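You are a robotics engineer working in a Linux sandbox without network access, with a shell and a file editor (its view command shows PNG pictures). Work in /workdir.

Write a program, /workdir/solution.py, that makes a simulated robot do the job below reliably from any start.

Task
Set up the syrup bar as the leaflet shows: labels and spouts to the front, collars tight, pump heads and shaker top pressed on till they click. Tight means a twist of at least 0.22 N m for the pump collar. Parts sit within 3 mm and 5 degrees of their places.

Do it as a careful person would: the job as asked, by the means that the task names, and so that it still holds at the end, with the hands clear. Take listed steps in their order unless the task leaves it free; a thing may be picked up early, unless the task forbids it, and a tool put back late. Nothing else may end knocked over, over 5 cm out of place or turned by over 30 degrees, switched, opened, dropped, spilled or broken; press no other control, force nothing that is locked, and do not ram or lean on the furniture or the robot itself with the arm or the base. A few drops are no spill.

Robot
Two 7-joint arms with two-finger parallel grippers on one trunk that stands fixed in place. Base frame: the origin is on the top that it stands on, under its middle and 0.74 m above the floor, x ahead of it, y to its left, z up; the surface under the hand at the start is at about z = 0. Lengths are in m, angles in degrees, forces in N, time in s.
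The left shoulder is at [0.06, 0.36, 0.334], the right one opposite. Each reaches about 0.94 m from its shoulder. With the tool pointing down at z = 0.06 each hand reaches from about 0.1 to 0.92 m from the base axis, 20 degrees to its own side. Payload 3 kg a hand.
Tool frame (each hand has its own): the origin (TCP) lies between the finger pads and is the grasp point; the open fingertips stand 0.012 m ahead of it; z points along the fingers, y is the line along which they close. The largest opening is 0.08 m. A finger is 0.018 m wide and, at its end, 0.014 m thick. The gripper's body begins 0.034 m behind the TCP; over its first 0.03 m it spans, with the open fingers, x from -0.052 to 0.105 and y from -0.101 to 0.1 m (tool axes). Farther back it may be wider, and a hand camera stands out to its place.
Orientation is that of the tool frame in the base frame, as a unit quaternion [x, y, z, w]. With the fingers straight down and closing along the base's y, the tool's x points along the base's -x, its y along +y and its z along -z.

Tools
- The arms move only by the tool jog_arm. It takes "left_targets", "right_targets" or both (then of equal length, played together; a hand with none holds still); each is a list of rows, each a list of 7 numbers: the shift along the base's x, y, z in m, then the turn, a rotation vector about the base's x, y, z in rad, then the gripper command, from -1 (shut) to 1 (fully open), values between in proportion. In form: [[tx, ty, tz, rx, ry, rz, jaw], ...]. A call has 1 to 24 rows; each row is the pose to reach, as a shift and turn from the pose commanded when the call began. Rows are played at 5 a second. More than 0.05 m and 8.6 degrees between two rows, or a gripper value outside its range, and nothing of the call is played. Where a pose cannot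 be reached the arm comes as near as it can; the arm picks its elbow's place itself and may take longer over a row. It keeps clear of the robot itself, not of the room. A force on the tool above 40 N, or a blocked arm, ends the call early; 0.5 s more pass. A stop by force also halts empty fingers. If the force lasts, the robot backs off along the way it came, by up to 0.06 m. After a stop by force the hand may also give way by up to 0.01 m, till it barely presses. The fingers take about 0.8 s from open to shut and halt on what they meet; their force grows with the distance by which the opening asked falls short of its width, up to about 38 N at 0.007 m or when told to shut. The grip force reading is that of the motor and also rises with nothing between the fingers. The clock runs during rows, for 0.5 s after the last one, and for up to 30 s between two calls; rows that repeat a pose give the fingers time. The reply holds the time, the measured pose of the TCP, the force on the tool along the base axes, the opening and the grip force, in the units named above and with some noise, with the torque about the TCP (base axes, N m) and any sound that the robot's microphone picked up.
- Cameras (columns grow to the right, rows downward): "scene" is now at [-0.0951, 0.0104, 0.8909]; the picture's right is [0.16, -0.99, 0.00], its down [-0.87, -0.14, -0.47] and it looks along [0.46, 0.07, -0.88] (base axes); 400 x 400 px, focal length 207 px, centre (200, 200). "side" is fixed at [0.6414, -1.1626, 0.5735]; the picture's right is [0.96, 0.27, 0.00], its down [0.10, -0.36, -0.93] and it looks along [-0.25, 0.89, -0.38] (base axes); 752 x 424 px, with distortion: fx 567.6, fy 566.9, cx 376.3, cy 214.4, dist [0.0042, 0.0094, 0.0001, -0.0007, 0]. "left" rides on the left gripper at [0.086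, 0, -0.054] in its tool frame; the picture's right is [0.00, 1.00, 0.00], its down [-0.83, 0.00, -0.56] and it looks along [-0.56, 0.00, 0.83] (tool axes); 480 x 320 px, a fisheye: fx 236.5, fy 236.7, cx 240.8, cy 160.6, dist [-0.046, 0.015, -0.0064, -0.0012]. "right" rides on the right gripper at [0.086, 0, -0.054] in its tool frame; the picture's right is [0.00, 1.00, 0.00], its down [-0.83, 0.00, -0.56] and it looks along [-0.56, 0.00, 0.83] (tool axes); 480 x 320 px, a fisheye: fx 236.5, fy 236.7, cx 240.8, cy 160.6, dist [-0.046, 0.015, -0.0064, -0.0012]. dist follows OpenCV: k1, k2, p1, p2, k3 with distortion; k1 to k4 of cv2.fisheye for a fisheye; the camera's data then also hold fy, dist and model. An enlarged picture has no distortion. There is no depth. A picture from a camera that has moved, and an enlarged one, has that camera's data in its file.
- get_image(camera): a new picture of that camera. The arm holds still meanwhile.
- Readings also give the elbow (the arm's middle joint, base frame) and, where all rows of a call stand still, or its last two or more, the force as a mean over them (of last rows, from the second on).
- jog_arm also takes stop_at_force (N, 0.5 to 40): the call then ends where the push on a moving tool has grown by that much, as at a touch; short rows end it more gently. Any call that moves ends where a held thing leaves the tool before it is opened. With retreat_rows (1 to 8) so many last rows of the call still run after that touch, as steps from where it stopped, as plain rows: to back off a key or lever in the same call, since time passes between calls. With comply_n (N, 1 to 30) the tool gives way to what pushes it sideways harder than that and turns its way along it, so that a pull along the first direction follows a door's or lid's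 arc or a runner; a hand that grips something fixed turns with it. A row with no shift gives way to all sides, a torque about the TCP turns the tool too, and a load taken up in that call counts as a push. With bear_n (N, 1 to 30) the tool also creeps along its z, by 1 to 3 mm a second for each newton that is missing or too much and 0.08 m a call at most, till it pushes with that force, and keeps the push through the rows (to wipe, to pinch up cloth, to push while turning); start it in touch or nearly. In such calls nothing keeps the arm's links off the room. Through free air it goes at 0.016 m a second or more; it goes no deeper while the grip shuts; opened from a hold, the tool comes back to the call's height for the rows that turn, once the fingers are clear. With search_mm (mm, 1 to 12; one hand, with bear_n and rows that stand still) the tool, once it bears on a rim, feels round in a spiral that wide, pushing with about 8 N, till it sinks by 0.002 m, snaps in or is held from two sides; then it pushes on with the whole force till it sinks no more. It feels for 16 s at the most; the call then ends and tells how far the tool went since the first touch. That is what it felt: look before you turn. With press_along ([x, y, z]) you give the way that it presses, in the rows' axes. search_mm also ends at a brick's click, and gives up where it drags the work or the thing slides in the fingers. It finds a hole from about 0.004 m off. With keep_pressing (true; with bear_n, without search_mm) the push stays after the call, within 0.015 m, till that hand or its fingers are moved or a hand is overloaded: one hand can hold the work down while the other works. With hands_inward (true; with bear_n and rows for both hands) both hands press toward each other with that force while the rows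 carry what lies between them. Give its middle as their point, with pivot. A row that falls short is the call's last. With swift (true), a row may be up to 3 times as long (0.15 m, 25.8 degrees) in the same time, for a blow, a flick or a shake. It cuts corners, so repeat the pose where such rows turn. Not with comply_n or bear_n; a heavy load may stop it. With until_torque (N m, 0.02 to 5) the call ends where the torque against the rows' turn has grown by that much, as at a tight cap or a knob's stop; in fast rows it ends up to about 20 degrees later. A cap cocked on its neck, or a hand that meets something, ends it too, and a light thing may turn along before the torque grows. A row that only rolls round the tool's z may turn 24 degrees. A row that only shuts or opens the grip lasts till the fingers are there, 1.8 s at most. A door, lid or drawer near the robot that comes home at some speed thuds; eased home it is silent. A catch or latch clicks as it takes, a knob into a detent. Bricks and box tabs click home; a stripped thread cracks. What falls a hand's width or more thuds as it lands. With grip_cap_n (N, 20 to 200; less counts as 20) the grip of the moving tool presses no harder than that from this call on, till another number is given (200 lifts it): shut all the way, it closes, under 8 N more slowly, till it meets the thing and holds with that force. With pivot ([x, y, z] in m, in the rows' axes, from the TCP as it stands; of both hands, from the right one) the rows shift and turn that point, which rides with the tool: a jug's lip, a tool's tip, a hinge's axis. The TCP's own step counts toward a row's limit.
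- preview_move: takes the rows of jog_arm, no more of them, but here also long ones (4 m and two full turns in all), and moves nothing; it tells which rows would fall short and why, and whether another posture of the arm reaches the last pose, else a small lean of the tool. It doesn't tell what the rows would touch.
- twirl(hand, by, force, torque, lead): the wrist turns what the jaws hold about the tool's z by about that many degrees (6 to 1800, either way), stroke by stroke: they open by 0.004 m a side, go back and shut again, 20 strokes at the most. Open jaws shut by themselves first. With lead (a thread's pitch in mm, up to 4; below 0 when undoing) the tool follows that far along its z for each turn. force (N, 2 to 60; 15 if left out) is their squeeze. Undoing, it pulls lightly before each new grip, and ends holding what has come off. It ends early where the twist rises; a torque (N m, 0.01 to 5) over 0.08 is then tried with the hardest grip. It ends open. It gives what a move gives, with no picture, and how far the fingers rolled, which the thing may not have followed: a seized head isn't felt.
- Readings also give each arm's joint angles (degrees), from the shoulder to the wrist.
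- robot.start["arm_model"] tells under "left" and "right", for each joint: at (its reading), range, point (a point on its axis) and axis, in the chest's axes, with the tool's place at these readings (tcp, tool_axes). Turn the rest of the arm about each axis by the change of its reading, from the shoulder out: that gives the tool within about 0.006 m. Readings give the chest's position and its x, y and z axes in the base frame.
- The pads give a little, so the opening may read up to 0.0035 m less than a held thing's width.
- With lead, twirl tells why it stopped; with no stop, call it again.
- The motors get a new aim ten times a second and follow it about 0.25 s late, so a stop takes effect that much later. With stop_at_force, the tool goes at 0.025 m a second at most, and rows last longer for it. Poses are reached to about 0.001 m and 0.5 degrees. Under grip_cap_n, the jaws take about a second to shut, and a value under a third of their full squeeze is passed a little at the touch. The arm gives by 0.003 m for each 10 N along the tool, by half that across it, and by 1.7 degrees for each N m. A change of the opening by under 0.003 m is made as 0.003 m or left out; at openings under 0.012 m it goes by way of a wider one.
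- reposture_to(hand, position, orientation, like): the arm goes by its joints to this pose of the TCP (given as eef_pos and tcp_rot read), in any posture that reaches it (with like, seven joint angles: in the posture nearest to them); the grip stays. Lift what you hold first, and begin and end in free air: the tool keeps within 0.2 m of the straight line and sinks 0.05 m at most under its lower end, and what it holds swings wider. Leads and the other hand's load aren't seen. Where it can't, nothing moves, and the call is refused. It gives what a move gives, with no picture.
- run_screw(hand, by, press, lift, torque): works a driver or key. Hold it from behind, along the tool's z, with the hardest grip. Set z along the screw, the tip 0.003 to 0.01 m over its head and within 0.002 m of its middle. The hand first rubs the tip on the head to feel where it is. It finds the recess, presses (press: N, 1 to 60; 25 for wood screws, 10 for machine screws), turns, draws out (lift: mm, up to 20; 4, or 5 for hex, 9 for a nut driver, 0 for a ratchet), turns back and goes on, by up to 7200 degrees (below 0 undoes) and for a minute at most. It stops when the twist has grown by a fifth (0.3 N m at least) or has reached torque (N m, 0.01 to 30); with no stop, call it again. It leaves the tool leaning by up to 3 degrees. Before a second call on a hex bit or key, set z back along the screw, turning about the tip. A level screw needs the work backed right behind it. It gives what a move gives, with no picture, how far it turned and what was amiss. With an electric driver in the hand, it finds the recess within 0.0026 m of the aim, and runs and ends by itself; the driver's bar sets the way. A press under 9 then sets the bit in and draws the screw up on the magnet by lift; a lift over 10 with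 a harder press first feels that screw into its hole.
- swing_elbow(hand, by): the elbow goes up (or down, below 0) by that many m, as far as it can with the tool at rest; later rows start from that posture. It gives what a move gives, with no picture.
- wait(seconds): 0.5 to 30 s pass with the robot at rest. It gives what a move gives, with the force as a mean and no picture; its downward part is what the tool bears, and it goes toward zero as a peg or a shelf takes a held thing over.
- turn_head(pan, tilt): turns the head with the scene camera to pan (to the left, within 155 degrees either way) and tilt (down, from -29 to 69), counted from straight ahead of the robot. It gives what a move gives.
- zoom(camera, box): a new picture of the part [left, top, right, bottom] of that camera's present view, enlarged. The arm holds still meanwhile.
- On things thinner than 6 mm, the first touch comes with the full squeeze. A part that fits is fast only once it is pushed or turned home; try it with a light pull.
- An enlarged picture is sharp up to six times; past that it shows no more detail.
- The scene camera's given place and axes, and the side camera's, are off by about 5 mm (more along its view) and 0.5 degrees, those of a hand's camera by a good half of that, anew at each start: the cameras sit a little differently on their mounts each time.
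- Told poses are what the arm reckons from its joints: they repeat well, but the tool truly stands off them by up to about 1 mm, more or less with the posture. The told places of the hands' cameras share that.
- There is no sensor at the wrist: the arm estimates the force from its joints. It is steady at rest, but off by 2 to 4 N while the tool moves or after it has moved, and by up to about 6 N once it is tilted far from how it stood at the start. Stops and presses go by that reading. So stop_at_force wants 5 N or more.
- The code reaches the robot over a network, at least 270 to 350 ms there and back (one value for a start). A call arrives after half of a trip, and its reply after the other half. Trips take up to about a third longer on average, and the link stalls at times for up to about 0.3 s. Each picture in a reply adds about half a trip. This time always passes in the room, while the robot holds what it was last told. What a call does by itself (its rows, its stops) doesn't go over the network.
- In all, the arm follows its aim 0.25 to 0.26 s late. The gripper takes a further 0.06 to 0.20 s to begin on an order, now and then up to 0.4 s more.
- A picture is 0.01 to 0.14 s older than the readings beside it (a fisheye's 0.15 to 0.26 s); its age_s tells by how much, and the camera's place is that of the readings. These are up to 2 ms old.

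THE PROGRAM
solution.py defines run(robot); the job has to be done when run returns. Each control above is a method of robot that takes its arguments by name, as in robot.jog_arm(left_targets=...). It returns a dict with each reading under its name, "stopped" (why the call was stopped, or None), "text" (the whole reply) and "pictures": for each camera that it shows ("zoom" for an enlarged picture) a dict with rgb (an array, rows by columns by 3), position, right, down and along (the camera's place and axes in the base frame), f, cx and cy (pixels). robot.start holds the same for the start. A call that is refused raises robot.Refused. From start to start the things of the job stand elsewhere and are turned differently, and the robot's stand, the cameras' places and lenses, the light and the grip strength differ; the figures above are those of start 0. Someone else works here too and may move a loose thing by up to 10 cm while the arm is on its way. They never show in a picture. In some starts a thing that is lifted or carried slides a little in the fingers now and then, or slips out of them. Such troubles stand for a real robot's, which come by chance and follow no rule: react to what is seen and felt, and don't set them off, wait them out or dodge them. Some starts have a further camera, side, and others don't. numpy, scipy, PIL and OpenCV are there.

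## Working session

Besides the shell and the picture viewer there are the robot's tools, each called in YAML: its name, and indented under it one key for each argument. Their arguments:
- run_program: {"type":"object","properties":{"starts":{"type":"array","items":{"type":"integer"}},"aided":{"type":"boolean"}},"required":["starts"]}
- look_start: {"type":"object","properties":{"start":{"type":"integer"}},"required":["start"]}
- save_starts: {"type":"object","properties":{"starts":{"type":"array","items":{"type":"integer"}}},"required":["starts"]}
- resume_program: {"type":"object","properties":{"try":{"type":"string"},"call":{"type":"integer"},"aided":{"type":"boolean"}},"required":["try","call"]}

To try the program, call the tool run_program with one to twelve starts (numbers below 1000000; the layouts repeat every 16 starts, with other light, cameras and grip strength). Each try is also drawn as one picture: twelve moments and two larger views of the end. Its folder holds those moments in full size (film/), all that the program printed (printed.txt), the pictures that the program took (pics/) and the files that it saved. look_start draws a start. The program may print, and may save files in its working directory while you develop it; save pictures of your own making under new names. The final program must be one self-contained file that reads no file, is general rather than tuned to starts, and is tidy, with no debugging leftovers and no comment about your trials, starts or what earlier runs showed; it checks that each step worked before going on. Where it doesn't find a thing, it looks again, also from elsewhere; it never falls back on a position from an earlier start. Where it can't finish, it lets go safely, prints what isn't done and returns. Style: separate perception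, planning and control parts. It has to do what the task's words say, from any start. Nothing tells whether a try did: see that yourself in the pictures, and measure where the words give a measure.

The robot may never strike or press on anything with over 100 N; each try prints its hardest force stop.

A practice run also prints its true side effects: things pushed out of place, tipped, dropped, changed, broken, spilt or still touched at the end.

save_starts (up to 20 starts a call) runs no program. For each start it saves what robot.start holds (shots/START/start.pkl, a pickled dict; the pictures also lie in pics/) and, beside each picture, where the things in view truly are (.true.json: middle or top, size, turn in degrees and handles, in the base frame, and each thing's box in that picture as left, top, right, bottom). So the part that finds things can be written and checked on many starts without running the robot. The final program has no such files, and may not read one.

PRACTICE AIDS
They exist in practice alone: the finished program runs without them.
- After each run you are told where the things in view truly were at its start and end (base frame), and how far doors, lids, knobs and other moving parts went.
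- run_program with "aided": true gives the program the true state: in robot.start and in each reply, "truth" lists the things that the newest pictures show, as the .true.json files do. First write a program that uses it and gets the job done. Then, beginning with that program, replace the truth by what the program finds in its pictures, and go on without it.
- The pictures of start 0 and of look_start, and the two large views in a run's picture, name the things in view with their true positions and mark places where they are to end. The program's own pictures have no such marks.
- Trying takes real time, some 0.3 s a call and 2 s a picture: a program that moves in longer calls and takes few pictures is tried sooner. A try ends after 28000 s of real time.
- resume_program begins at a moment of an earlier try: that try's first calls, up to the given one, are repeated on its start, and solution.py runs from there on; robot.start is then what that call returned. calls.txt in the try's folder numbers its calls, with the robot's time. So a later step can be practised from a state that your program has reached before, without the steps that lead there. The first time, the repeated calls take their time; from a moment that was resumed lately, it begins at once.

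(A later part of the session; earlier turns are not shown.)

View /workdir/v/a.png

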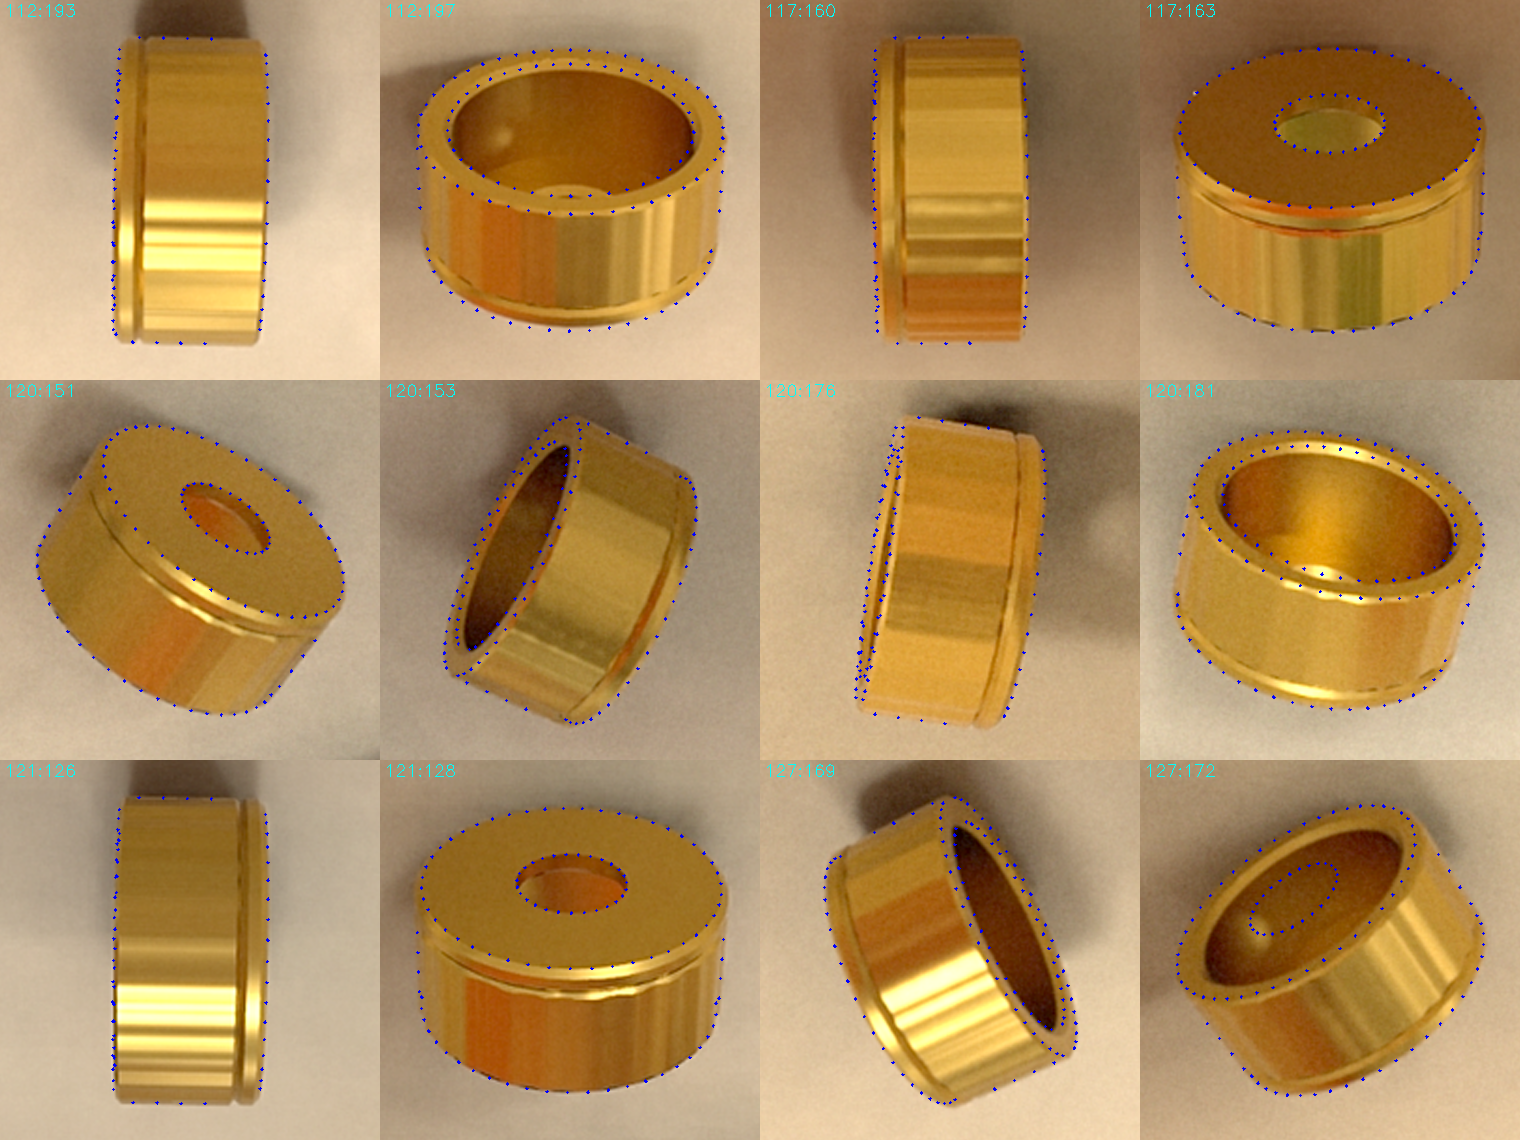

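```bash
cd /workdir; wc -l dev/p*.py; cat dev/p0_head.py dev/p1_shapes.py
```

```text
   129 dev/p0_head.py
   215 dev/p1_shapes.py
   305 dev/p2a_fit.py
   166 dev/p2b_find.py
   309 dev/p3_plan.py
   349 dev/p3b_grasp.py
   156 dev/p4_move.py
   298 dev/p5_scout.py
   404 dev/p6_job.py
  2331 total
"""Sets up the syrup bar as its leaflet shows.

The file has four parts: the shapes of the things, perception (finding things and measuring their
poses in pictures), planning (arm postures and collision-free ways) and control (moves, skills and
the order of the job). Lengths are in metres and angles in radians unless a name says otherwise.
"""
from contextlib import suppress
from dataclasses import dataclass, field, replace
from functools import cached_property, partial

import cv2
import numpy as np
from scipy import ndimage
from scipy.sparse import csr_matrix
from scipy.sparse.csgraph import dijkstra
from scipy.spatial import cKDTree
from scipy.spatial.transform import Rotation

HANDS = ("left", "right")
OTHER = {"left": "right", "right": "left"}
UP = np.array([0.0, 0.0, 1.0])
DEG = np.pi / 180


class Trouble(Exception):
    """A step did not go as it should."""


def pose(position=(0, 0, 0), rotation=None):
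    T = np.eye(4)
    T[:3, 3] = position
    if rotation is not None:
        T[:3, :3] = rotation
    return T


def turn(axis, angle):
    return Rotation.from_euler(axis, angle).as_matrix()


def upright(x, y, z=0.0, yaw=0.0):
    return pose((x, y, z), turn("z", yaw))


def shifted(T, shift):
    return pose(T[:3, 3] + shift, T[:3, :3])


def raised(T, height):
    return shifted(T, height * UP)


def backed(T, distance):
    return shifted(T, -distance * T[:3, 2])


def inverse(T):
    return pose(-T[:3, :3].T @ T[:3, 3], T[:3, :3].T)


def apply(T, points):
    return np.asarray(points) @ T[:3, :3].T + T[:3, 3]


def yaw_of(T):
    return np.arctan2(T[1, 0] - T[0, 1], T[0, 0] + T[1, 1])


def lean_of(T):
    return np.arccos(np.clip(T[2, 2], -1, 1))


def wrap(angle, period=2 * np.pi):
    return (angle + period / 2) % period - period / 2


def unit(v):
    return v / (np.linalg.norm(v, axis=-1, keepdims=True) + 1e-12)


def rotation_between(A, B):
    """The rotation vector, in base axes, that takes pose A's axes to pose B's."""
    return Rotation.from_matrix(B[:3, :3] @ A[:3, :3].T).as_rotvec()


def apart(A, B):
    return np.linalg.norm(A[:2, 3] - B[:2, 3])


def tool_pose(position, heading, tilt=0.0):
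    """Fingers down, the hand camera looking toward `heading`; `tilt` leans the fingers that way too."""
    return pose(position, turn("z", heading) @ turn("y", np.pi - tilt))


@dataclass
class Solid:
    """A box, or with `radius` a box rounded in plan (an upright cylinder if it has no width)."""
    frame: np.ndarray
    half: tuple
    radius: float = 0.0

    def moved(self, T):
        return Solid(T @ self.frame, self.half, self.radius)


def box(x, y, z):
    bounds = np.array([x, y, z], float)
    return Solid(pose(bounds.mean(1)), tuple(np.diff(bounds)[:, 0] / 2))


def cylinder(radius, z, x=0.0, y=0.0):
    return Solid(pose((x, y, np.mean(z))), (0.0, 0.0, (z[1] - z[0]) / 2), radius)


def moved(solids, T):
    return [solid.moved(T) for solid in solids]


def distances(solids, points):
    """Signed distances from points (..., 3) to each solid: (..., len(solids))."""
    frames = np.array([s.frame for s in solids], np.float32)
    axes = frames[:, :3, :3].transpose(1, 2, 0).reshape(3, -1)
    origins = np.einsum("sij,si->js", frames[:, :3, :3], frames[:, :3, 3])
    flat = np.asarray(points, np.float32).reshape(-1, 3)
    d = np.abs((flat @ axes).reshape(len(flat), 3, -1) - origins) - np.array([s.half for s in solids], np.float32).T
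    plan = (np.hypot(np.maximum(d[:, 0], 0), np.maximum(d[:, 1], 0)) + np.minimum(np.maximum(d[:, 0], d[:, 1]), 0)
            - np.array([s.radius for s in solids], np.float32))
    out = np.hypot(np.maximum(plan, 0), np.maximum(d[:, 2], 0)) + np.minimum(np.maximum(plan, d[:, 2]), 0)
    return out.reshape(np.shape(points)[:-1] + (len(solids),))


# ======================================================================================================
# The things. A thing's frame stands at the middle of its foot, z up, with its front toward -y.
# ======================================================================================================

def segment(a, b, spacing):
    a, b = np.array(a, float), np.array(b, float)
    count = max(2, int(np.linalg.norm(b - a) / spacing))
    t = (np.arange(count)[:, None] + 0.75) / (count + 0.5)
    return np.hstack([a + t * (b - a), np.tile(unit(b - a), (count, 1))])


def circle(radius, z, count, x=0.0, y=0.0):
    angle = np.arange(count) * 2 * np.pi / count
    c, s, one = np.cos(angle), np.sin(angle), np.ones(count)
    return np.stack([x + radius * c, y + radius * s, z * one, -s, c, 0 * one], 1)


def placed(rows, T):
    """Rows of edge points and tangents, moved by T."""
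    return np.hstack([apply(T, rows[:, :3]), rows[:, 3:] @ T[:3, :3].T])


def rectangle(x, y, z, spacing, corner=0.0):
    return ([segment((x[0] + corner, v, z), (x[1] - corner, v, z), spacing) for v in y]
            + [segment((u, y[0] + corner, z), (u, y[1] - corner, z), spacing) for u in x])


def span(middle, half):
    return middle - half, middle + half


def walls(x, y, z, thickness):
    return [box((x[0], x[0] + thickness), y, z), box((x[1] - thickness, x[1]), y, z),
            box(x, (y[0], y[0] + thickness), z), box(x, (y[1] - thickness, y[1]), z)]


@dataclass(eq=False)
class Shape:
    """`creases` are rows of edge points with their tangents and `barrels` (radius, z0, z1, x, y) the round parts
    whose outline is seen. `opaque` solids hide what lies behind them and `bulk` is kept clear of. `lid` is the height of
    the level face that is looked for, with `marks` that show only from well above. The edges repeat after a turn by
    `symmetry` (0 for any turn)."""
    name: str
    creases: list
    opaque: list
    bulk: list
    barrels: list = field(default_factory=list)
    lid: float = 0.0
    symmetry: float = 0.0
    marks: list = field(default_factory=list)

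    @property
    def kind(self):
        return self

    @property
    def points(self):
        return np.vstack(self.creases)[:, :3]

    @property
    def radius(self):
        return np.linalg.norm(self.points[:, :2], axis=1).max()

    def edges(self, eye):
        rows = self.creases + (self.marks if eye[2] - self.lid > 0.45 * np.hypot(*eye[:2]) else [])
        for radius, z0, z1, *middle in self.barrels:
            dx, dy = eye[:2] - middle
            for side in (-1, 1) if np.hypot(dx, dy) > 2 * radius else ():
                angle = np.arctan2(dy, dx) + side * np.arccos(radius / np.hypot(dx, dy))
                outward = np.array([np.cos(angle), np.sin(angle)])
                if (outward * middle >= 0).all():
                    x, y = middle + radius * outward
                    rows.append(segment((x, y, z0), (x, y, z1), max((radius + np.hypot(*middle) / 2) / 6, 0.001)))
        return rows


@dataclass(eq=False)
class Fallen(Shape):
    """A part as it may lie after a fall. About a quarter turn round its y makes it the shape `righted`, whose
    frame has the pose `rest` in this one's."""
    righted: Shape = None
    rest: np.ndarray = None

    @property
    def kind(self):
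        return self.righted.kind

    def edges(self, eye):
        return [placed(rows, self.rest) for rows in self.righted.edges(apply(inverse(self.rest), eye))]


def toppled(shape, middle, lean=90, roll=0):
    """The shape fallen toward -x, with what was the height `middle` of its axis above the origin."""
    T = pose(rotation=turn("y", -lean * DEG) @ turn("z", roll * DEG))
    rest = shifted(T, -middle * T[:3, 2] * [1, 1, 0] - apply(T, shape.points)[:, 2].min() * UP)
    return Fallen(shape.name, [placed(rows, rest) for rows in shape.creases], moved(shape.opaque, rest), moved(shape.bulk, rest),
                  lid=apply(rest, middle * UP)[2], symmetry=2 * np.pi, righted=shape, rest=rest)


def overturned(lying):
    """A round part on its head, from its shape on its side."""
    shape = toppled(lying, lying.lid)
    return replace(shape, lid=shape.points[:, 2].max(), symmetry=0.0)


FLOOR_Z = 0.016
POCKET_X, POCKET_Y = (-0.152, -0.076, 0.0, 0.076), 0.0255
RING_X, TROUGH_X, TROUGH_Y = 0.152, -0.038, -0.0335


def stand_shape():
    plate = span(0, 0.1948), span(0, 0.0623)
    rim, bed = (span(TROUGH_X, 0.15), span(TROUGH_Y, 0.025)), (span(TROUGH_X, 0.146), span(TROUGH_Y, 0.021))
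    creases = rectangle(*plate, FLOOR_Z - 0.0003, 0.005, 0.003) + rectangle(*plate, 0.0003, 0.005, 0.003)
    creases += rectangle(*rim, 0.022, 0.008) + rectangle(*bed, 0.022, 0.008) + rectangle(*bed, FLOOR_Z, 0.008)
    creases += [circle(0.0276, 0.036, 36, RING_X, POCKET_Y), circle(0.0247, 0.036, 36, RING_X, POCKET_Y),
                circle(0.0276, FLOOR_Z, 24, RING_X, POCKET_Y)]
    opaque = [box(*plate, (0.001, FLOOR_Z - 0.001)), cylinder(0.0276, (0.01, 0.036), RING_X, POCKET_Y)] + walls(*rim, (0.01, 0.022), 0.004)
    for x in POCKET_X:
        for half, z, spacing in ((0.031, 0.044, 0.005), (0.028, 0.044, 0.005), (0.031, FLOOR_Z, 0.008), (0.026, FLOOR_Z, 0.008)):
            creases += rectangle(span(x, half), span(POCKET_Y, half), z, spacing)
        opaque += walls(span(x, 0.031), span(POCKET_Y, 0.031), (0.01, 0.044), 0.003)
    bulk = [box(*plate, (0, 0.022)), box((-0.183, 0.107), span(POCKET_Y, 0.031), (0, 0.044)),
            cylinder(0.028, (0, 0.036), RING_X, POCKET_Y)]
    return Shape("stand", creases, opaque, bulk, lid=FLOOR_Z, symmetry=2 * np.pi)


def flask_shape(name):
    top, foot, core = span(0, 0.0245), span(0, 0.025), span(0, 0.0232)
    creases = rectangle(top, top, 0.103, 0.002, 0.004) + rectangle(foot, foot, 0.001, 0.004, 0.005)
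    creases += [circle(0.014, 0.1343, 20), circle(0.0107, 0.134, 14), circle(0.023, 0.1028, 28)]
    barrels = [(0.014, 0.117, 0.134, 0, 0)] + [(0.005, 0.004, 0.098, x, y) for x in span(0, 0.02) for y in span(0, 0.02)]
    opaque = [box(core, core, (0.001, 0.103)), cylinder(0.0135, (0.1, 0.133))]
    return Shape(name, creases, opaque, [box(top, top, (0, 0.103)), cylinder(0.015, (0.1, 0.135))], barrels, 0.103, np.pi / 2)


def round_shape(name, steps, rings, lid):
    """A turned part from its steps (radius, z0, z1) and its visible rings (radius, z)."""
    solids = [cylinder(radius, (z0, z1)) for radius, z0, z1 in steps]
    creases = [circle(radius, z, int(16 + 1800 * radius)) for radius, z in rings]
    return Shape(name, creases, solids, solids, [(*step, 0, 0) for step in steps], lid)


def stacked(lower, upper, height):
    """The shape of one turned part with another on it."""
    lift = upright(0, 0, height)
    return replace(lower, creases=lower.creases + [rows + [0, 0, height, 0, 0, 0] for rows in upper.creases],
                   opaque=lower.opaque + moved(upper.opaque, lift),
                   barrels=lower.barrels + [np.add(barrel, (0, height, height, 0, 0)) for barrel in upper.barrels])


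def head_shape():
    body = round_shape("pump head", [(0.014, 0, 0.0188)], [(0.014, 0.0188), (0.012, 0.0209), (0.014, 0.0137), (0.014, 0.0)], 0.02)
    sides, tip, heights = span(0, 0.004), -0.0552, ((0.0192, 0.0163), (0.011, 0.0104))
    spout = [segment((x, -0.014, root), (x, tip, end), 0.0015) for x in sides for root, end in heights]
    spout += [segment((sides[0], tip, z), (sides[1], tip, z), 0.0015) for _, z in heights]
    spout += [segment((x, tip, 0.0104), (x, tip, 0.0163), 0.0015) for x in sides]
    solids = body.bulk + [box(sides, (tip, -0.01), (0.011, 0.0163)),
                          box(sides, (0.0003, 0.045), (-0.004, 0)).moved(pose((0, tip, 0.0163), turn("x", 4 * DEG)))]
    return replace(body, creases=body.creases + spout, opaque=solids, bulk=body.bulk + [box(sides, (tip, -0.01), (0.0105, 0.019))],
                   symmetry=2 * np.pi)


def top_shape():
    rings = [(0.0231, z) for z in (0.0, 0.0121, 0.014, 0.0161)] + [(0.0215, 0.0177), (0.0207, 0.0)]
    body = round_shape("shaker top", [(0.0232, 0.0, 0.0161)], rings, 0.0177)
    dots = [circle(0.0015, 0.0177, 6, *middle[:2]) for radius, count in ((0, 1), (0.0068, 6), (0.0136, 12))
            for middle in circle(radius, 0, count)]
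    solids = body.bulk + [cylinder(0.0213, (0.016, 0.0177))]
    return replace(body, marks=dots, opaque=solids, bulk=solids, symmetry=np.pi / 3)


def trough_shape():
    x, y, inside = span(0, 0.145), span(0, 0.02), (span(0, 0.1424), span(0, 0.0174))
    creases = (rectangle(span(0, 0.1445), span(0, 0.0197), 0.019, 0.002, 0.005) + rectangle(*inside, 0.0195, 0.002, 0.004)
               + rectangle(*inside, 0.002, 0.002, 0.004) + rectangle(x, y, 0.001, 0.004, 0.006))
    creases = [rows[::3] if len(rows) > 30 else rows for rows in creases]
    opaque = walls(span(0, 0.1442), span(0, 0.0192), (0, 0.019), 0.0014) + [box(x, y, (0, 0.001))]
    return Shape("drip trough", creases, opaque, walls(x, y, (0, 0.02), 0.0015), lid=0.02, symmetry=np.pi)


def rack_shape():
    x, y = span(0, 0.109), span(0, 0.0217)
    creases = rectangle(x, y, RACK_Z, 0.004) + [circle(0.0136, RACK_Z + 0.0015, 16, hole) for hole in RACK_HOLES]
    return Shape("rack", creases, [box(x, y, (RACK_Z - 0.012, RACK_Z))], [box(x, span(0, 0.031), (0, RACK_Z))],
                 lid=RACK_Z, symmetry=np.pi)


def leaflet_shape():
    lean = pose(rotation=turn("x", 60 * DEG))
    flat = rectangle(span(0, 0.212), (0, 0.302), 0, 0.008) + rectangle((0.01, 0.196), (0.015, 0.074), 0, 0.003)
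    bulk = [box(span(0, 0.214), (0, 0.306), (-0.02, 0)).moved(lean), box(span(0, 0.214), (0.12, 0.2), (0, 0.2))]
    return Shape("leaflet", [placed(rows, lean) for rows in flat], bulk[:1], bulk, symmetry=2 * np.pi)


RACK_Z, RACKED_Z, RACK_HOLES = 0.122, 0.006, (-0.078, -0.026, 0.026, 0.078)
STAND, TROUGH, HEAD, TOP = stand_shape(), trough_shape(), head_shape(), top_shape()
FLASKS = [flask_shape(flavour + " flask") for flavour in ("cake batter", "chocolate", "raspberry", "mint")]
RACK, LEAFLET = rack_shape(), leaflet_shape()
PUMP = round_shape("pump", [(0.003, 0.001, 0.064), (0.009, 0.081, 0.116), (0.0136, 0.116, 0.1175), (0.006, 0.1175, 0.145), (0.004, 0.146, 0.155)],
                   [(0.003, 0.0005), (0.0135, 0.1175), (0.006, 0.1448), (0.004, 0.155), (0.003, 0.156)], 0.1175)
COLLAR = round_shape("pump collar", [(0.0184, 0.0, 0.013)], [(0.0177, 0.0171), (0.0065, 0.0171), (0.0182, 0.0), (0.0147, 0.0)], 0.017)
COLLAR.opaque = COLLAR.bulk = COLLAR.bulk + [cylinder(0.0177, (0.013, 0.0171))]
SHAKER = round_shape("sprinkle shaker", [(0.022, 0.002, 0.0547)],
                     [(0.022, 0.0), (0.022, 0.0547), (0.0188, 0.0575), (0.0165, 0.0575), (0.0196, 0.0666), (0.0166, 0.0676)], 0.03)
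SHAKER.bulk = SHAKER.bulk + [cylinder(0.0196, (0.054, 0.068))]
COLLAR_Z = 0.1035
COLLARED_PUMP = stacked(PUMP, COLLAR, COLLAR_Z)

FALLEN = {PUMP: [toppled(PUMP, 0.1, 84.8)], SHAKER: [toppled(SHAKER, 0.03)], COLLAR: [toppled(COLLAR, 0.0085)], TOP: [toppled(TOP, 0.009)],
          HEAD: [toppled(HEAD, 0.01, roll=roll) for roll in (-10.5, 190.5)], **{flask: [toppled(flask, 0.055)] for flask in FLASKS}}
for cap in (COLLAR, TOP):
    FALLEN[cap].append(overturned(FALLEN[cap][0]))
```

```bash
cd /workdir; cat dev/p3b_grasp.py
```

```text
# ======================================================================================================
# Planning, part 2: the room, the places of the parts, and which hand takes what and how
# ======================================================================================================

STANDOFF = 0.07
SPINS = np.arange(0, 360, 30) * DEG
TILTS = tuple(np.radians([0, -15, 15, -30, 27, -45]))
PARKS = {hand: [np.array([swing, -10, 0, -50, 0, 60, 0]) * DEG for swing in swings]
         for hand, swings in (("left", (-25, -30, 15, 0)), ("right", (0, 35, -15)))}


@dataclass(eq=False)
class Thing:
    """`signs` tells for the faces of a flask seen so far how much each looks like its label; `carrier` is the thing
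    that this one sits in or on."""
    shape: Shape
    pose: np.ndarray
    signs: dict = field(default_factory=dict)
    carrier: "Thing" = None
    put_by: bool = False
    placed: bool = False

    @property
    def bottom(self):
        """The lowest thing of the pile that this one is in."""
        return self.carrier.bottom if self.carrier else self


class Room:
    """The table's area between the walls, the things on it, those that are not where they were, and the height up
    to which unknown things may stand."""

    def __init__(self):
        self.area, self.things, self.lost, self.unknown_height = WHOLE_AREA.copy(), [], [], 0.0

    def bulk(self, without=()):
        return [solid for thing in self.things if thing not in without for solid in moved(thing.shape.bulk, thing.pose)]

    def blockers(self, without=()):
        return [solid for thing in self.things if thing not in without for solid in moved(thing.shape.opaque, thing.pose)]

    def solids(self, without=()):
        far, left = self.area[:, 1]
        return [box((-1, 2), (-2, 2), (-1, self.unknown_height)), box((far, 2), (-2, 2), (-1, 3)),
                box((-1, 2), (left, 2), (-1, 3))] + self.bulk(without)

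    def all(self, shape):
        return [thing for thing in self.things if thing.shape is shape]

    def has_room_for(self, shape, T):
        return ((apply(T, shape.points)[:, :2] < self.area[:, 1] - 0.005).all()
                and distances(self.bulk(), T[:3, 3] + 0.01 * UP).min() > min(shape.radius, 0.014))

    def pile(self, thing):
        """The thing with all that it carries."""
        return [thing] + [part for rider in self.things + self.lost if rider.carrier is thing for part in self.pile(rider)]

    def move(self, thing, T):
        change = T @ inverse(thing.pose)
        for part in self.pile(thing):
            part.pose = change @ part.pose

    def lose(self, thing):
        pile = self.pile(thing)
        self.lost += [part for part in pile if part in self.things]
        self.things = [part for part in self.things if part not in pile]

    def add(self, shape, T):
        """Enters a thing that has been found; a lost one comes back with what it carried."""
        thing = next((thing for thing in self.lost if thing.shape is shape), None)
        if thing is None:
            thing = Thing(shape, T)
            self.things += [thing] + [Thing(PUMP, T @ upright(x, 0, RACKED_Z), carrier=thing) for x in RACK_HOLES if shape is RACK]
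            return thing
        if shape is RACK and T[:3, 0] @ thing.pose[:3, 0] < 0:
            T = T @ upright(0, 0, 0, np.pi)
        self.move(thing, T)
        self.things += self.pile(thing)
        self.lost = [part for part in self.lost if part not in self.things]
        return thing


@dataclass(eq=False)
class Site:
    """The place of a part: `seat` in the frame of the part at the site `base`. It meets that part `entry` above its
    seat, a light push brings it down to `rest`, and both are measured with it held at each of the heights `looks`.
    A part is `fast` once it has clicked or is tight."""
    name: str
    shape: Shape
    base: "Site" = None
    seat: tuple = (0, 0, 0)
    entry: float = 0.0
    looks: tuple = ()
    rest: float = 0.0
    thing: Thing = None
    fast: bool = False
    done: bool = False

    @property
    def stand(self):
        return self.base.stand if self.base else self.thing

    @property
    def pose(self):
        return upright(*apply(self.base.thing.pose, self.seat), yaw_of(self.stand.pose))

    def take(self, thing):
        self.thing, thing.carrier, thing.placed = thing, self.base.thing, True

    def vacate(self):
        self.thing.carrier, self.thing.placed = None, False
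        self.thing, self.fast, self.done = None, False, False

    def twist(self, thing):
        """By how much the part has to be turned to face the front."""
        return wrap(yaw_of(self.pose) - yaw_of(thing.pose))

    @property
    def caught(self):
        """The height below which the part can't be standing on the rim, even if it has slid in the fingers."""
        return max(self.rest + 0.002, self.entry - 0.008)

    @property
    def targets(self):
        """The poses that are right for the part."""
        return turned_poses([self.pose]) if HOLDS[self.shape].round else [self.pose]


def leaflet_steps(stand):
    """The sites in the order of the leaflet."""
    base = Site("stand", STAND, thing=stand)
    trough = Site("drip trough", TROUGH, base, (TROUGH_X, TROUGH_Y, FLOOR_Z), 0.006, (0.035, 0.01))
    flasks = [Site(shape.name, shape, base, (x, POCKET_Y, FLOOR_Z), 0.028, (0.058, 0.033)) for shape, x in zip(FLASKS, POCKET_X)]
    pumps = [Site(f"pump of the {flask.name}", PUMP, flask, (0, 0, 0.019), 0.028, (0.145, 0.048)) for flask in flasks]
    collars = [Site(f"collar of the {pump.base.name}", COLLAR, pump, (0, 0, COLLAR_Z), 0.028, (0.088,), 0.0145) for pump in pumps]
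    heads = [Site(f"head of the {pump.base.name}", HEAD, pump, (0, 0, 0.145), 0.011, (0.045,), 0.0075) for pump in pumps]
    shaker = Site("sprinkle shaker", SHAKER, base, (RING_X, POCKET_Y, FLOOR_Z), 0.02, (0.05,))
    return [trough, *flasks, *pumps, *collars, *heads, shaker, Site("shaker top", TOP, shaker, (0, 0, 0.0575), 0.01, (0.05,), 0.004)]


@dataclass(eq=False)
class Hold:
    """How a shape is gripped. The fingertips reach down to `floor` in its frame, at the place `at`, where it is `width`
    wide; leaning fingers may stay `short` of that place. The hand may have any of the `headings` and `tilts` on it, and
    it is the same after any of the turns `spins`. Jaws that come turned by one of the `skews` turn the thing into line
    as they close. It is clear of its old place after rising by `lift`, and may lean by `max_lean` on its way."""
    floor: float
    width: float
    opening: float
    headings: tuple = (0.0,)
    spins: tuple = tuple(SPINS)
    tilts: tuple = TILTS
    skews: tuple = (0.0,)
    at: tuple = (0.0, 0.0)
    short: float = 0.0
    lift: float = 0.04
    max_lean: float = 50 * DEG

    @property
    def round(self):
        return len(self.spins) > 2

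    def fits(self, width):
        """Whether jaws that are shut down to this width hold the thing."""
        return max(self.width / 2, self.width - 0.005) < width < self.width + 0.004

    def grips(self, tilt):
        """Poses of the tool in the thing's frame."""
        height = self.floor + 0.012 * np.cos(tilt) + 0.009 * abs(np.sin(tilt))
        return [upright(*self.at, height, heading) @ tool_pose((-self.short * np.sign(tilt), 0, 0), 0, tilt) for heading in self.headings]


HOLDS = {
    TROUGH: Hold(0.008, 0.0015, 0.018, (0.0, np.pi), (0.0, np.pi), at=(0.0, -0.0192), lift=0.06),
    PUMP: Hold(0.1195, 0.012, 0.03, lift=0.14),
    COLLAR: Hold(0.003, 0.0368, 0.054, tilts=(0.0,)),
    HEAD: Hold(0.002, 0.028, 0.046, tuple(np.radians([90, -90, 70, 110, -70, -110, 55, 125, -55, -125])), (0.0,)),
    SHAKER: Hold(0.032, 0.044, 0.062, max_lean=12 * DEG),
    TOP: Hold(0.002, 0.0464, 0.064),
    **{flask: Hold(0.116, 0.028, 0.05, tuple(SPINS), (0.0,), lift=0.06, max_lean=10 * DEG) for flask in FLASKS}}

# Holds for things that stand close to the robot's body or to other things. All but the trough's serve only to put them by.
MAKESHIFTS = {
    TROUGH: [replace(HOLDS[TROUGH], at=(x, -0.0192)) for x in (-0.05, 0.05)],
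    COLLAR: [replace(HOLDS[COLLAR], tilts=TILTS[1:]), replace(HOLDS[COLLAR], floor=0.0015, tilts=TILTS[4:], short=0.01)],
    HEAD: [Hold(0.004, 0.069, 0.08, (0.0, np.pi), (0.0,), at=(0.0, -0.0205)),
           Hold(0.006, 0.008, 0.03, HOLDS[HEAD].headings[:2], (0.0,), TILTS + (-50 * DEG,), (0.0, 15 * DEG, -15 * DEG), (0.0, -0.049))],
    TOP: [replace(HOLDS[TOP], tilts=TILTS[4:], short=0.008)]}


@dataclass
class Load:
    """A thing in a hand, with its pose `held` in the tool's frame and the pose `source` that it was taken from. After
    so many `tries` at a site it is put by. Once `jolted`, it may have swung between the pads."""
    thing: Thing
    hold: Hold
    held: np.ndarray
    source: np.ndarray = None
    tries: int = 2
    jolted: bool = False

    @property
    def grip(self):
        return inverse(self.held)

    def balls(self):
        """Balls on the tool that cover the thing."""
        rows = []
        for solid in moved(self.thing.shape.bulk, self.held):
            half = np.add(solid.half, (solid.radius, solid.radius, 0))
            axis = half.argmax()
            radius = max(0.008, solid.radius if solid.radius and axis == 2 else np.linalg.norm(np.delete(half, axis)))
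            end = max(0.0, half[axis] - 0.6 * radius)
            rows += [(8, *apply(solid.frame, along * np.eye(3)[axis]), radius) for along in np.linspace(-end, end, int(1.5 * end / radius) + 2)]
        return np.array(rows)


def turned_poses(poses):
    return [T @ upright(0, 0, 0, spin) for T in poses for spin in SPINS]


def view_pose(point, heading, tilt, distance):
    """The tool pose from which the hand camera looks straight at the point."""
    tool = tool_pose((0, 0, 0), heading, tilt)
    return shifted(tool, point - apply(tool @ CAMERA_ON_TOOL, distance * UP))


@dataclass
class Reach:
    """A hand goes along `path` from `posture`, while the other arm rests at `park`, within `space`."""
    cost: float
    hand: str
    path: list
    posture: np.ndarray
    park: np.ndarray
    space: Space


def cheapest_first(reaches):
    return sorted(reaches, key=lambda reach: reach.cost)


class Planner:
    """Chooses hands, grips and postures. `body` tells how the arms stand now; reaches like the `failed` ones are shunned."""

    def __init__(self, body, room):
        self.body, self.room, self.failed = body, room, []

    def space(self, hand, other_posture, without=(), **load):
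        arms = self.body.arms
        return Space(arms[hand], self.room.solids(without), arms[OTHER[hand]], other_posture, **load)

    def parks(self, hand):
        """The postures high above the table in which an arm can rest clear of the walls."""
        space = self.space(hand, PARKS[OTHER[hand]][0])
        return [q for q in PARKS[hand] if min(space.clearances(q)) > 0.005] or PARKS[hand][:1]

    def reaches(self, hand, paths, opening=0.08, without=(), near=None):
        """The ways of going along any of the paths, the best first."""
        near = self.body.posture(hand) if near is None else near
        crowded = any(apart(path[0], self.body.arms[OTHER[hand]].base) < 0.35 for path in paths[:1])
        found = []
        for rank, park in enumerate(self.parks(OTHER[hand])[:3] if crowded else PARKS[OTHER[hand]][:1]):
            space = self.space(hand, park, without, opening=opening)
            for path in paths:
                handicap = 0.5 * (rank > 0) + 3 * sum(old.hand == hand and np.abs(old.path[0] - path[0]).max() < 0.1 for old in self.failed)
                found += [Reach(cost + handicap, hand, path, q, park, space) for cost, q in space.best_postures(path, near)[:2]]
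            if any(reach.cost < 2.2 for reach in found):
                break
        return cheapest_first(found)

    def change_cost(self, hand):
        """What it costs to use this hand if the other one has to be parked first."""
        return 0.8 * (not any(self.body.is_at(OTHER[hand], park) for park in PARKS[OTHER[hand]]))

    def views(self, point, headings, distance, hands=HANDS, without=(), tilts=TILTS[:5]):
        """Reaches from which a hand camera has a free view of the point, the best first."""
        found, blockers = [], self.room.blockers(without)
        for tilt in tilts:
            if any(reach.cost < 1.5 + 3 * abs(tilt) for reach in found):
                continue
            tools = [view_pose(point, heading, tilt, distance) for heading in headings]
            paths = [[T] for T in tools if not hidden(point[None], (T @ CAMERA_ON_TOOL)[:3, 3], blockers)[0]]
            for hand in hands if paths else ():
                for reach in self.reaches(hand, paths):
                    shadow = arm_shadow(self.body.arms[hand], reach.posture, 5) + arm_shadow(self.body.arms[OTHER[hand]], reach.park)
                    if not hidden(point[None], (reach.path[0] @ CAMERA_ON_TOOL)[:3, 3], shadow)[0]:
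                        found.append(replace(reach, cost=reach.cost + 3 * abs(tilt) + self.change_cost(hand)))
        return cheapest_first(found)

    def pickings(self, hand, load):
        grasps = [load.thing.pose @ upright(0, 0, 0, spin) @ load.grip for spin in load.hold.spins]
        grasps = [pose(T[:3, 3], turn("z", skew) @ T[:3, :3]) for T in grasps for skew in load.hold.skews]
        return self.reaches(hand, [[backed(T, STANDOFF), T, raised(T, load.hold.lift)] for T in grasps], load.hold.opening)

    def placings(self, hand, load, targets, height, near=None):
        grasps = [target @ load.grip for target in targets]
        without = [load.thing] + (self.room.all(PUMP) if load.thing.shape is COLLAR else [])
        return self.reaches(hand, [[raised(T, height), T, backed(T, STANDOFF)] for T in grasps], load.hold.opening, without, near)

    def carrying(self, hand, other_posture, load):
        return self.space(hand, other_posture, [load.thing], opening=load.hold.width, load=load.balls(), max_lean=load.hold.max_lean)

    def connects(self, load, picking, placing):
        lifted = self.body.arms[picking.hand].follow(picking.posture[None], picking.path)[0][-1, 0]
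        return self.carrying(picking.hand, placing.park, load).way(lifted, placing.posture) is not None

    def choices(self, thing, holds):
        """(handicap, hand, load) for each way of holding the thing, the most natural first."""
        found = []
        for hold in holds:
            for tilt in hold.tilts:
                for rank, grip in enumerate(hold.grips(tilt)):
                    awkwardness = 4 * abs(tilt) + 0.2 * (rank // 2) * (thing.shape is HEAD) + 1.5 * (hold.at != holds[0].at or hold.short > 0)
                    found += [(awkwardness + self.change_cost(hand), hand, Load(thing, hold, inverse(grip))) for hand in HANDS]
        return sorted(found, key=lambda choice: choice[0])

    def transfer(self, thing, holds, targets, height, limit=np.inf):
        """The best (load, pickings) that cost less than `limit` for taking the thing to one of the target poses, or None."""
        best = None
        for handicap, hand, load in self.choices(thing, holds):
            picks = self.pickings(hand, load) if handicap + 1 < limit else []
            if picks and handicap + picks[0].cost < limit:
                for place in self.placings(hand, load, targets, height, picks[0].posture)[:3]:
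                    cost = handicap + picks[0].cost + place.cost
                    if cost < limit and self.connects(load, picks[0], place):
                        best, limit = (load, picks), cost
        return best

    def within_reach(self, thing, holds):
        return any(self.pickings(hand, load) for _, hand, load in self.choices(thing, holds))

    def free_spots(self, thing):
        """Upright poses where the thing can be put by, the roomiest first: on the bare table between the arms, or
        for a pump in its rack."""
        if thing.shape is PUMP:
            holes = [rack.pose @ upright(x, 0, RACKED_Z) for rack in self.room.all(RACK) for x in RACK_HOLES]
            return [T for T in holes if all(apart(T, pump.pose) > 0.02 for pump in self.room.all(PUMP) if pump is not thing)]
        points = lattice(np.arange(0.18, 0.56, 0.02), self.room.area[1, 1] - np.arange(0.16, 1.15, 0.02), [0.01])
        bases = [cylinder(0.2, (0, 0.3), *arm.base[:2, 3]) for arm in self.body.arms.values()]
        room = distances(self.room.bulk([thing]) + bases, points).min(1) - thing.shape.radius
        merit = np.minimum(room, 0.07) - 0.06 * np.linalg.norm(points[:, :2] - (0.3, 0), axis=1)
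        spots = []
        for k in np.argsort(-merit):
            if room[k] > 0.02 and all(np.linalg.norm(points[k, :2] - spot[:2, 3]) > 0.07 for spot in spots):
                spots.append(upright(*points[k, :2]))
        return spots
```

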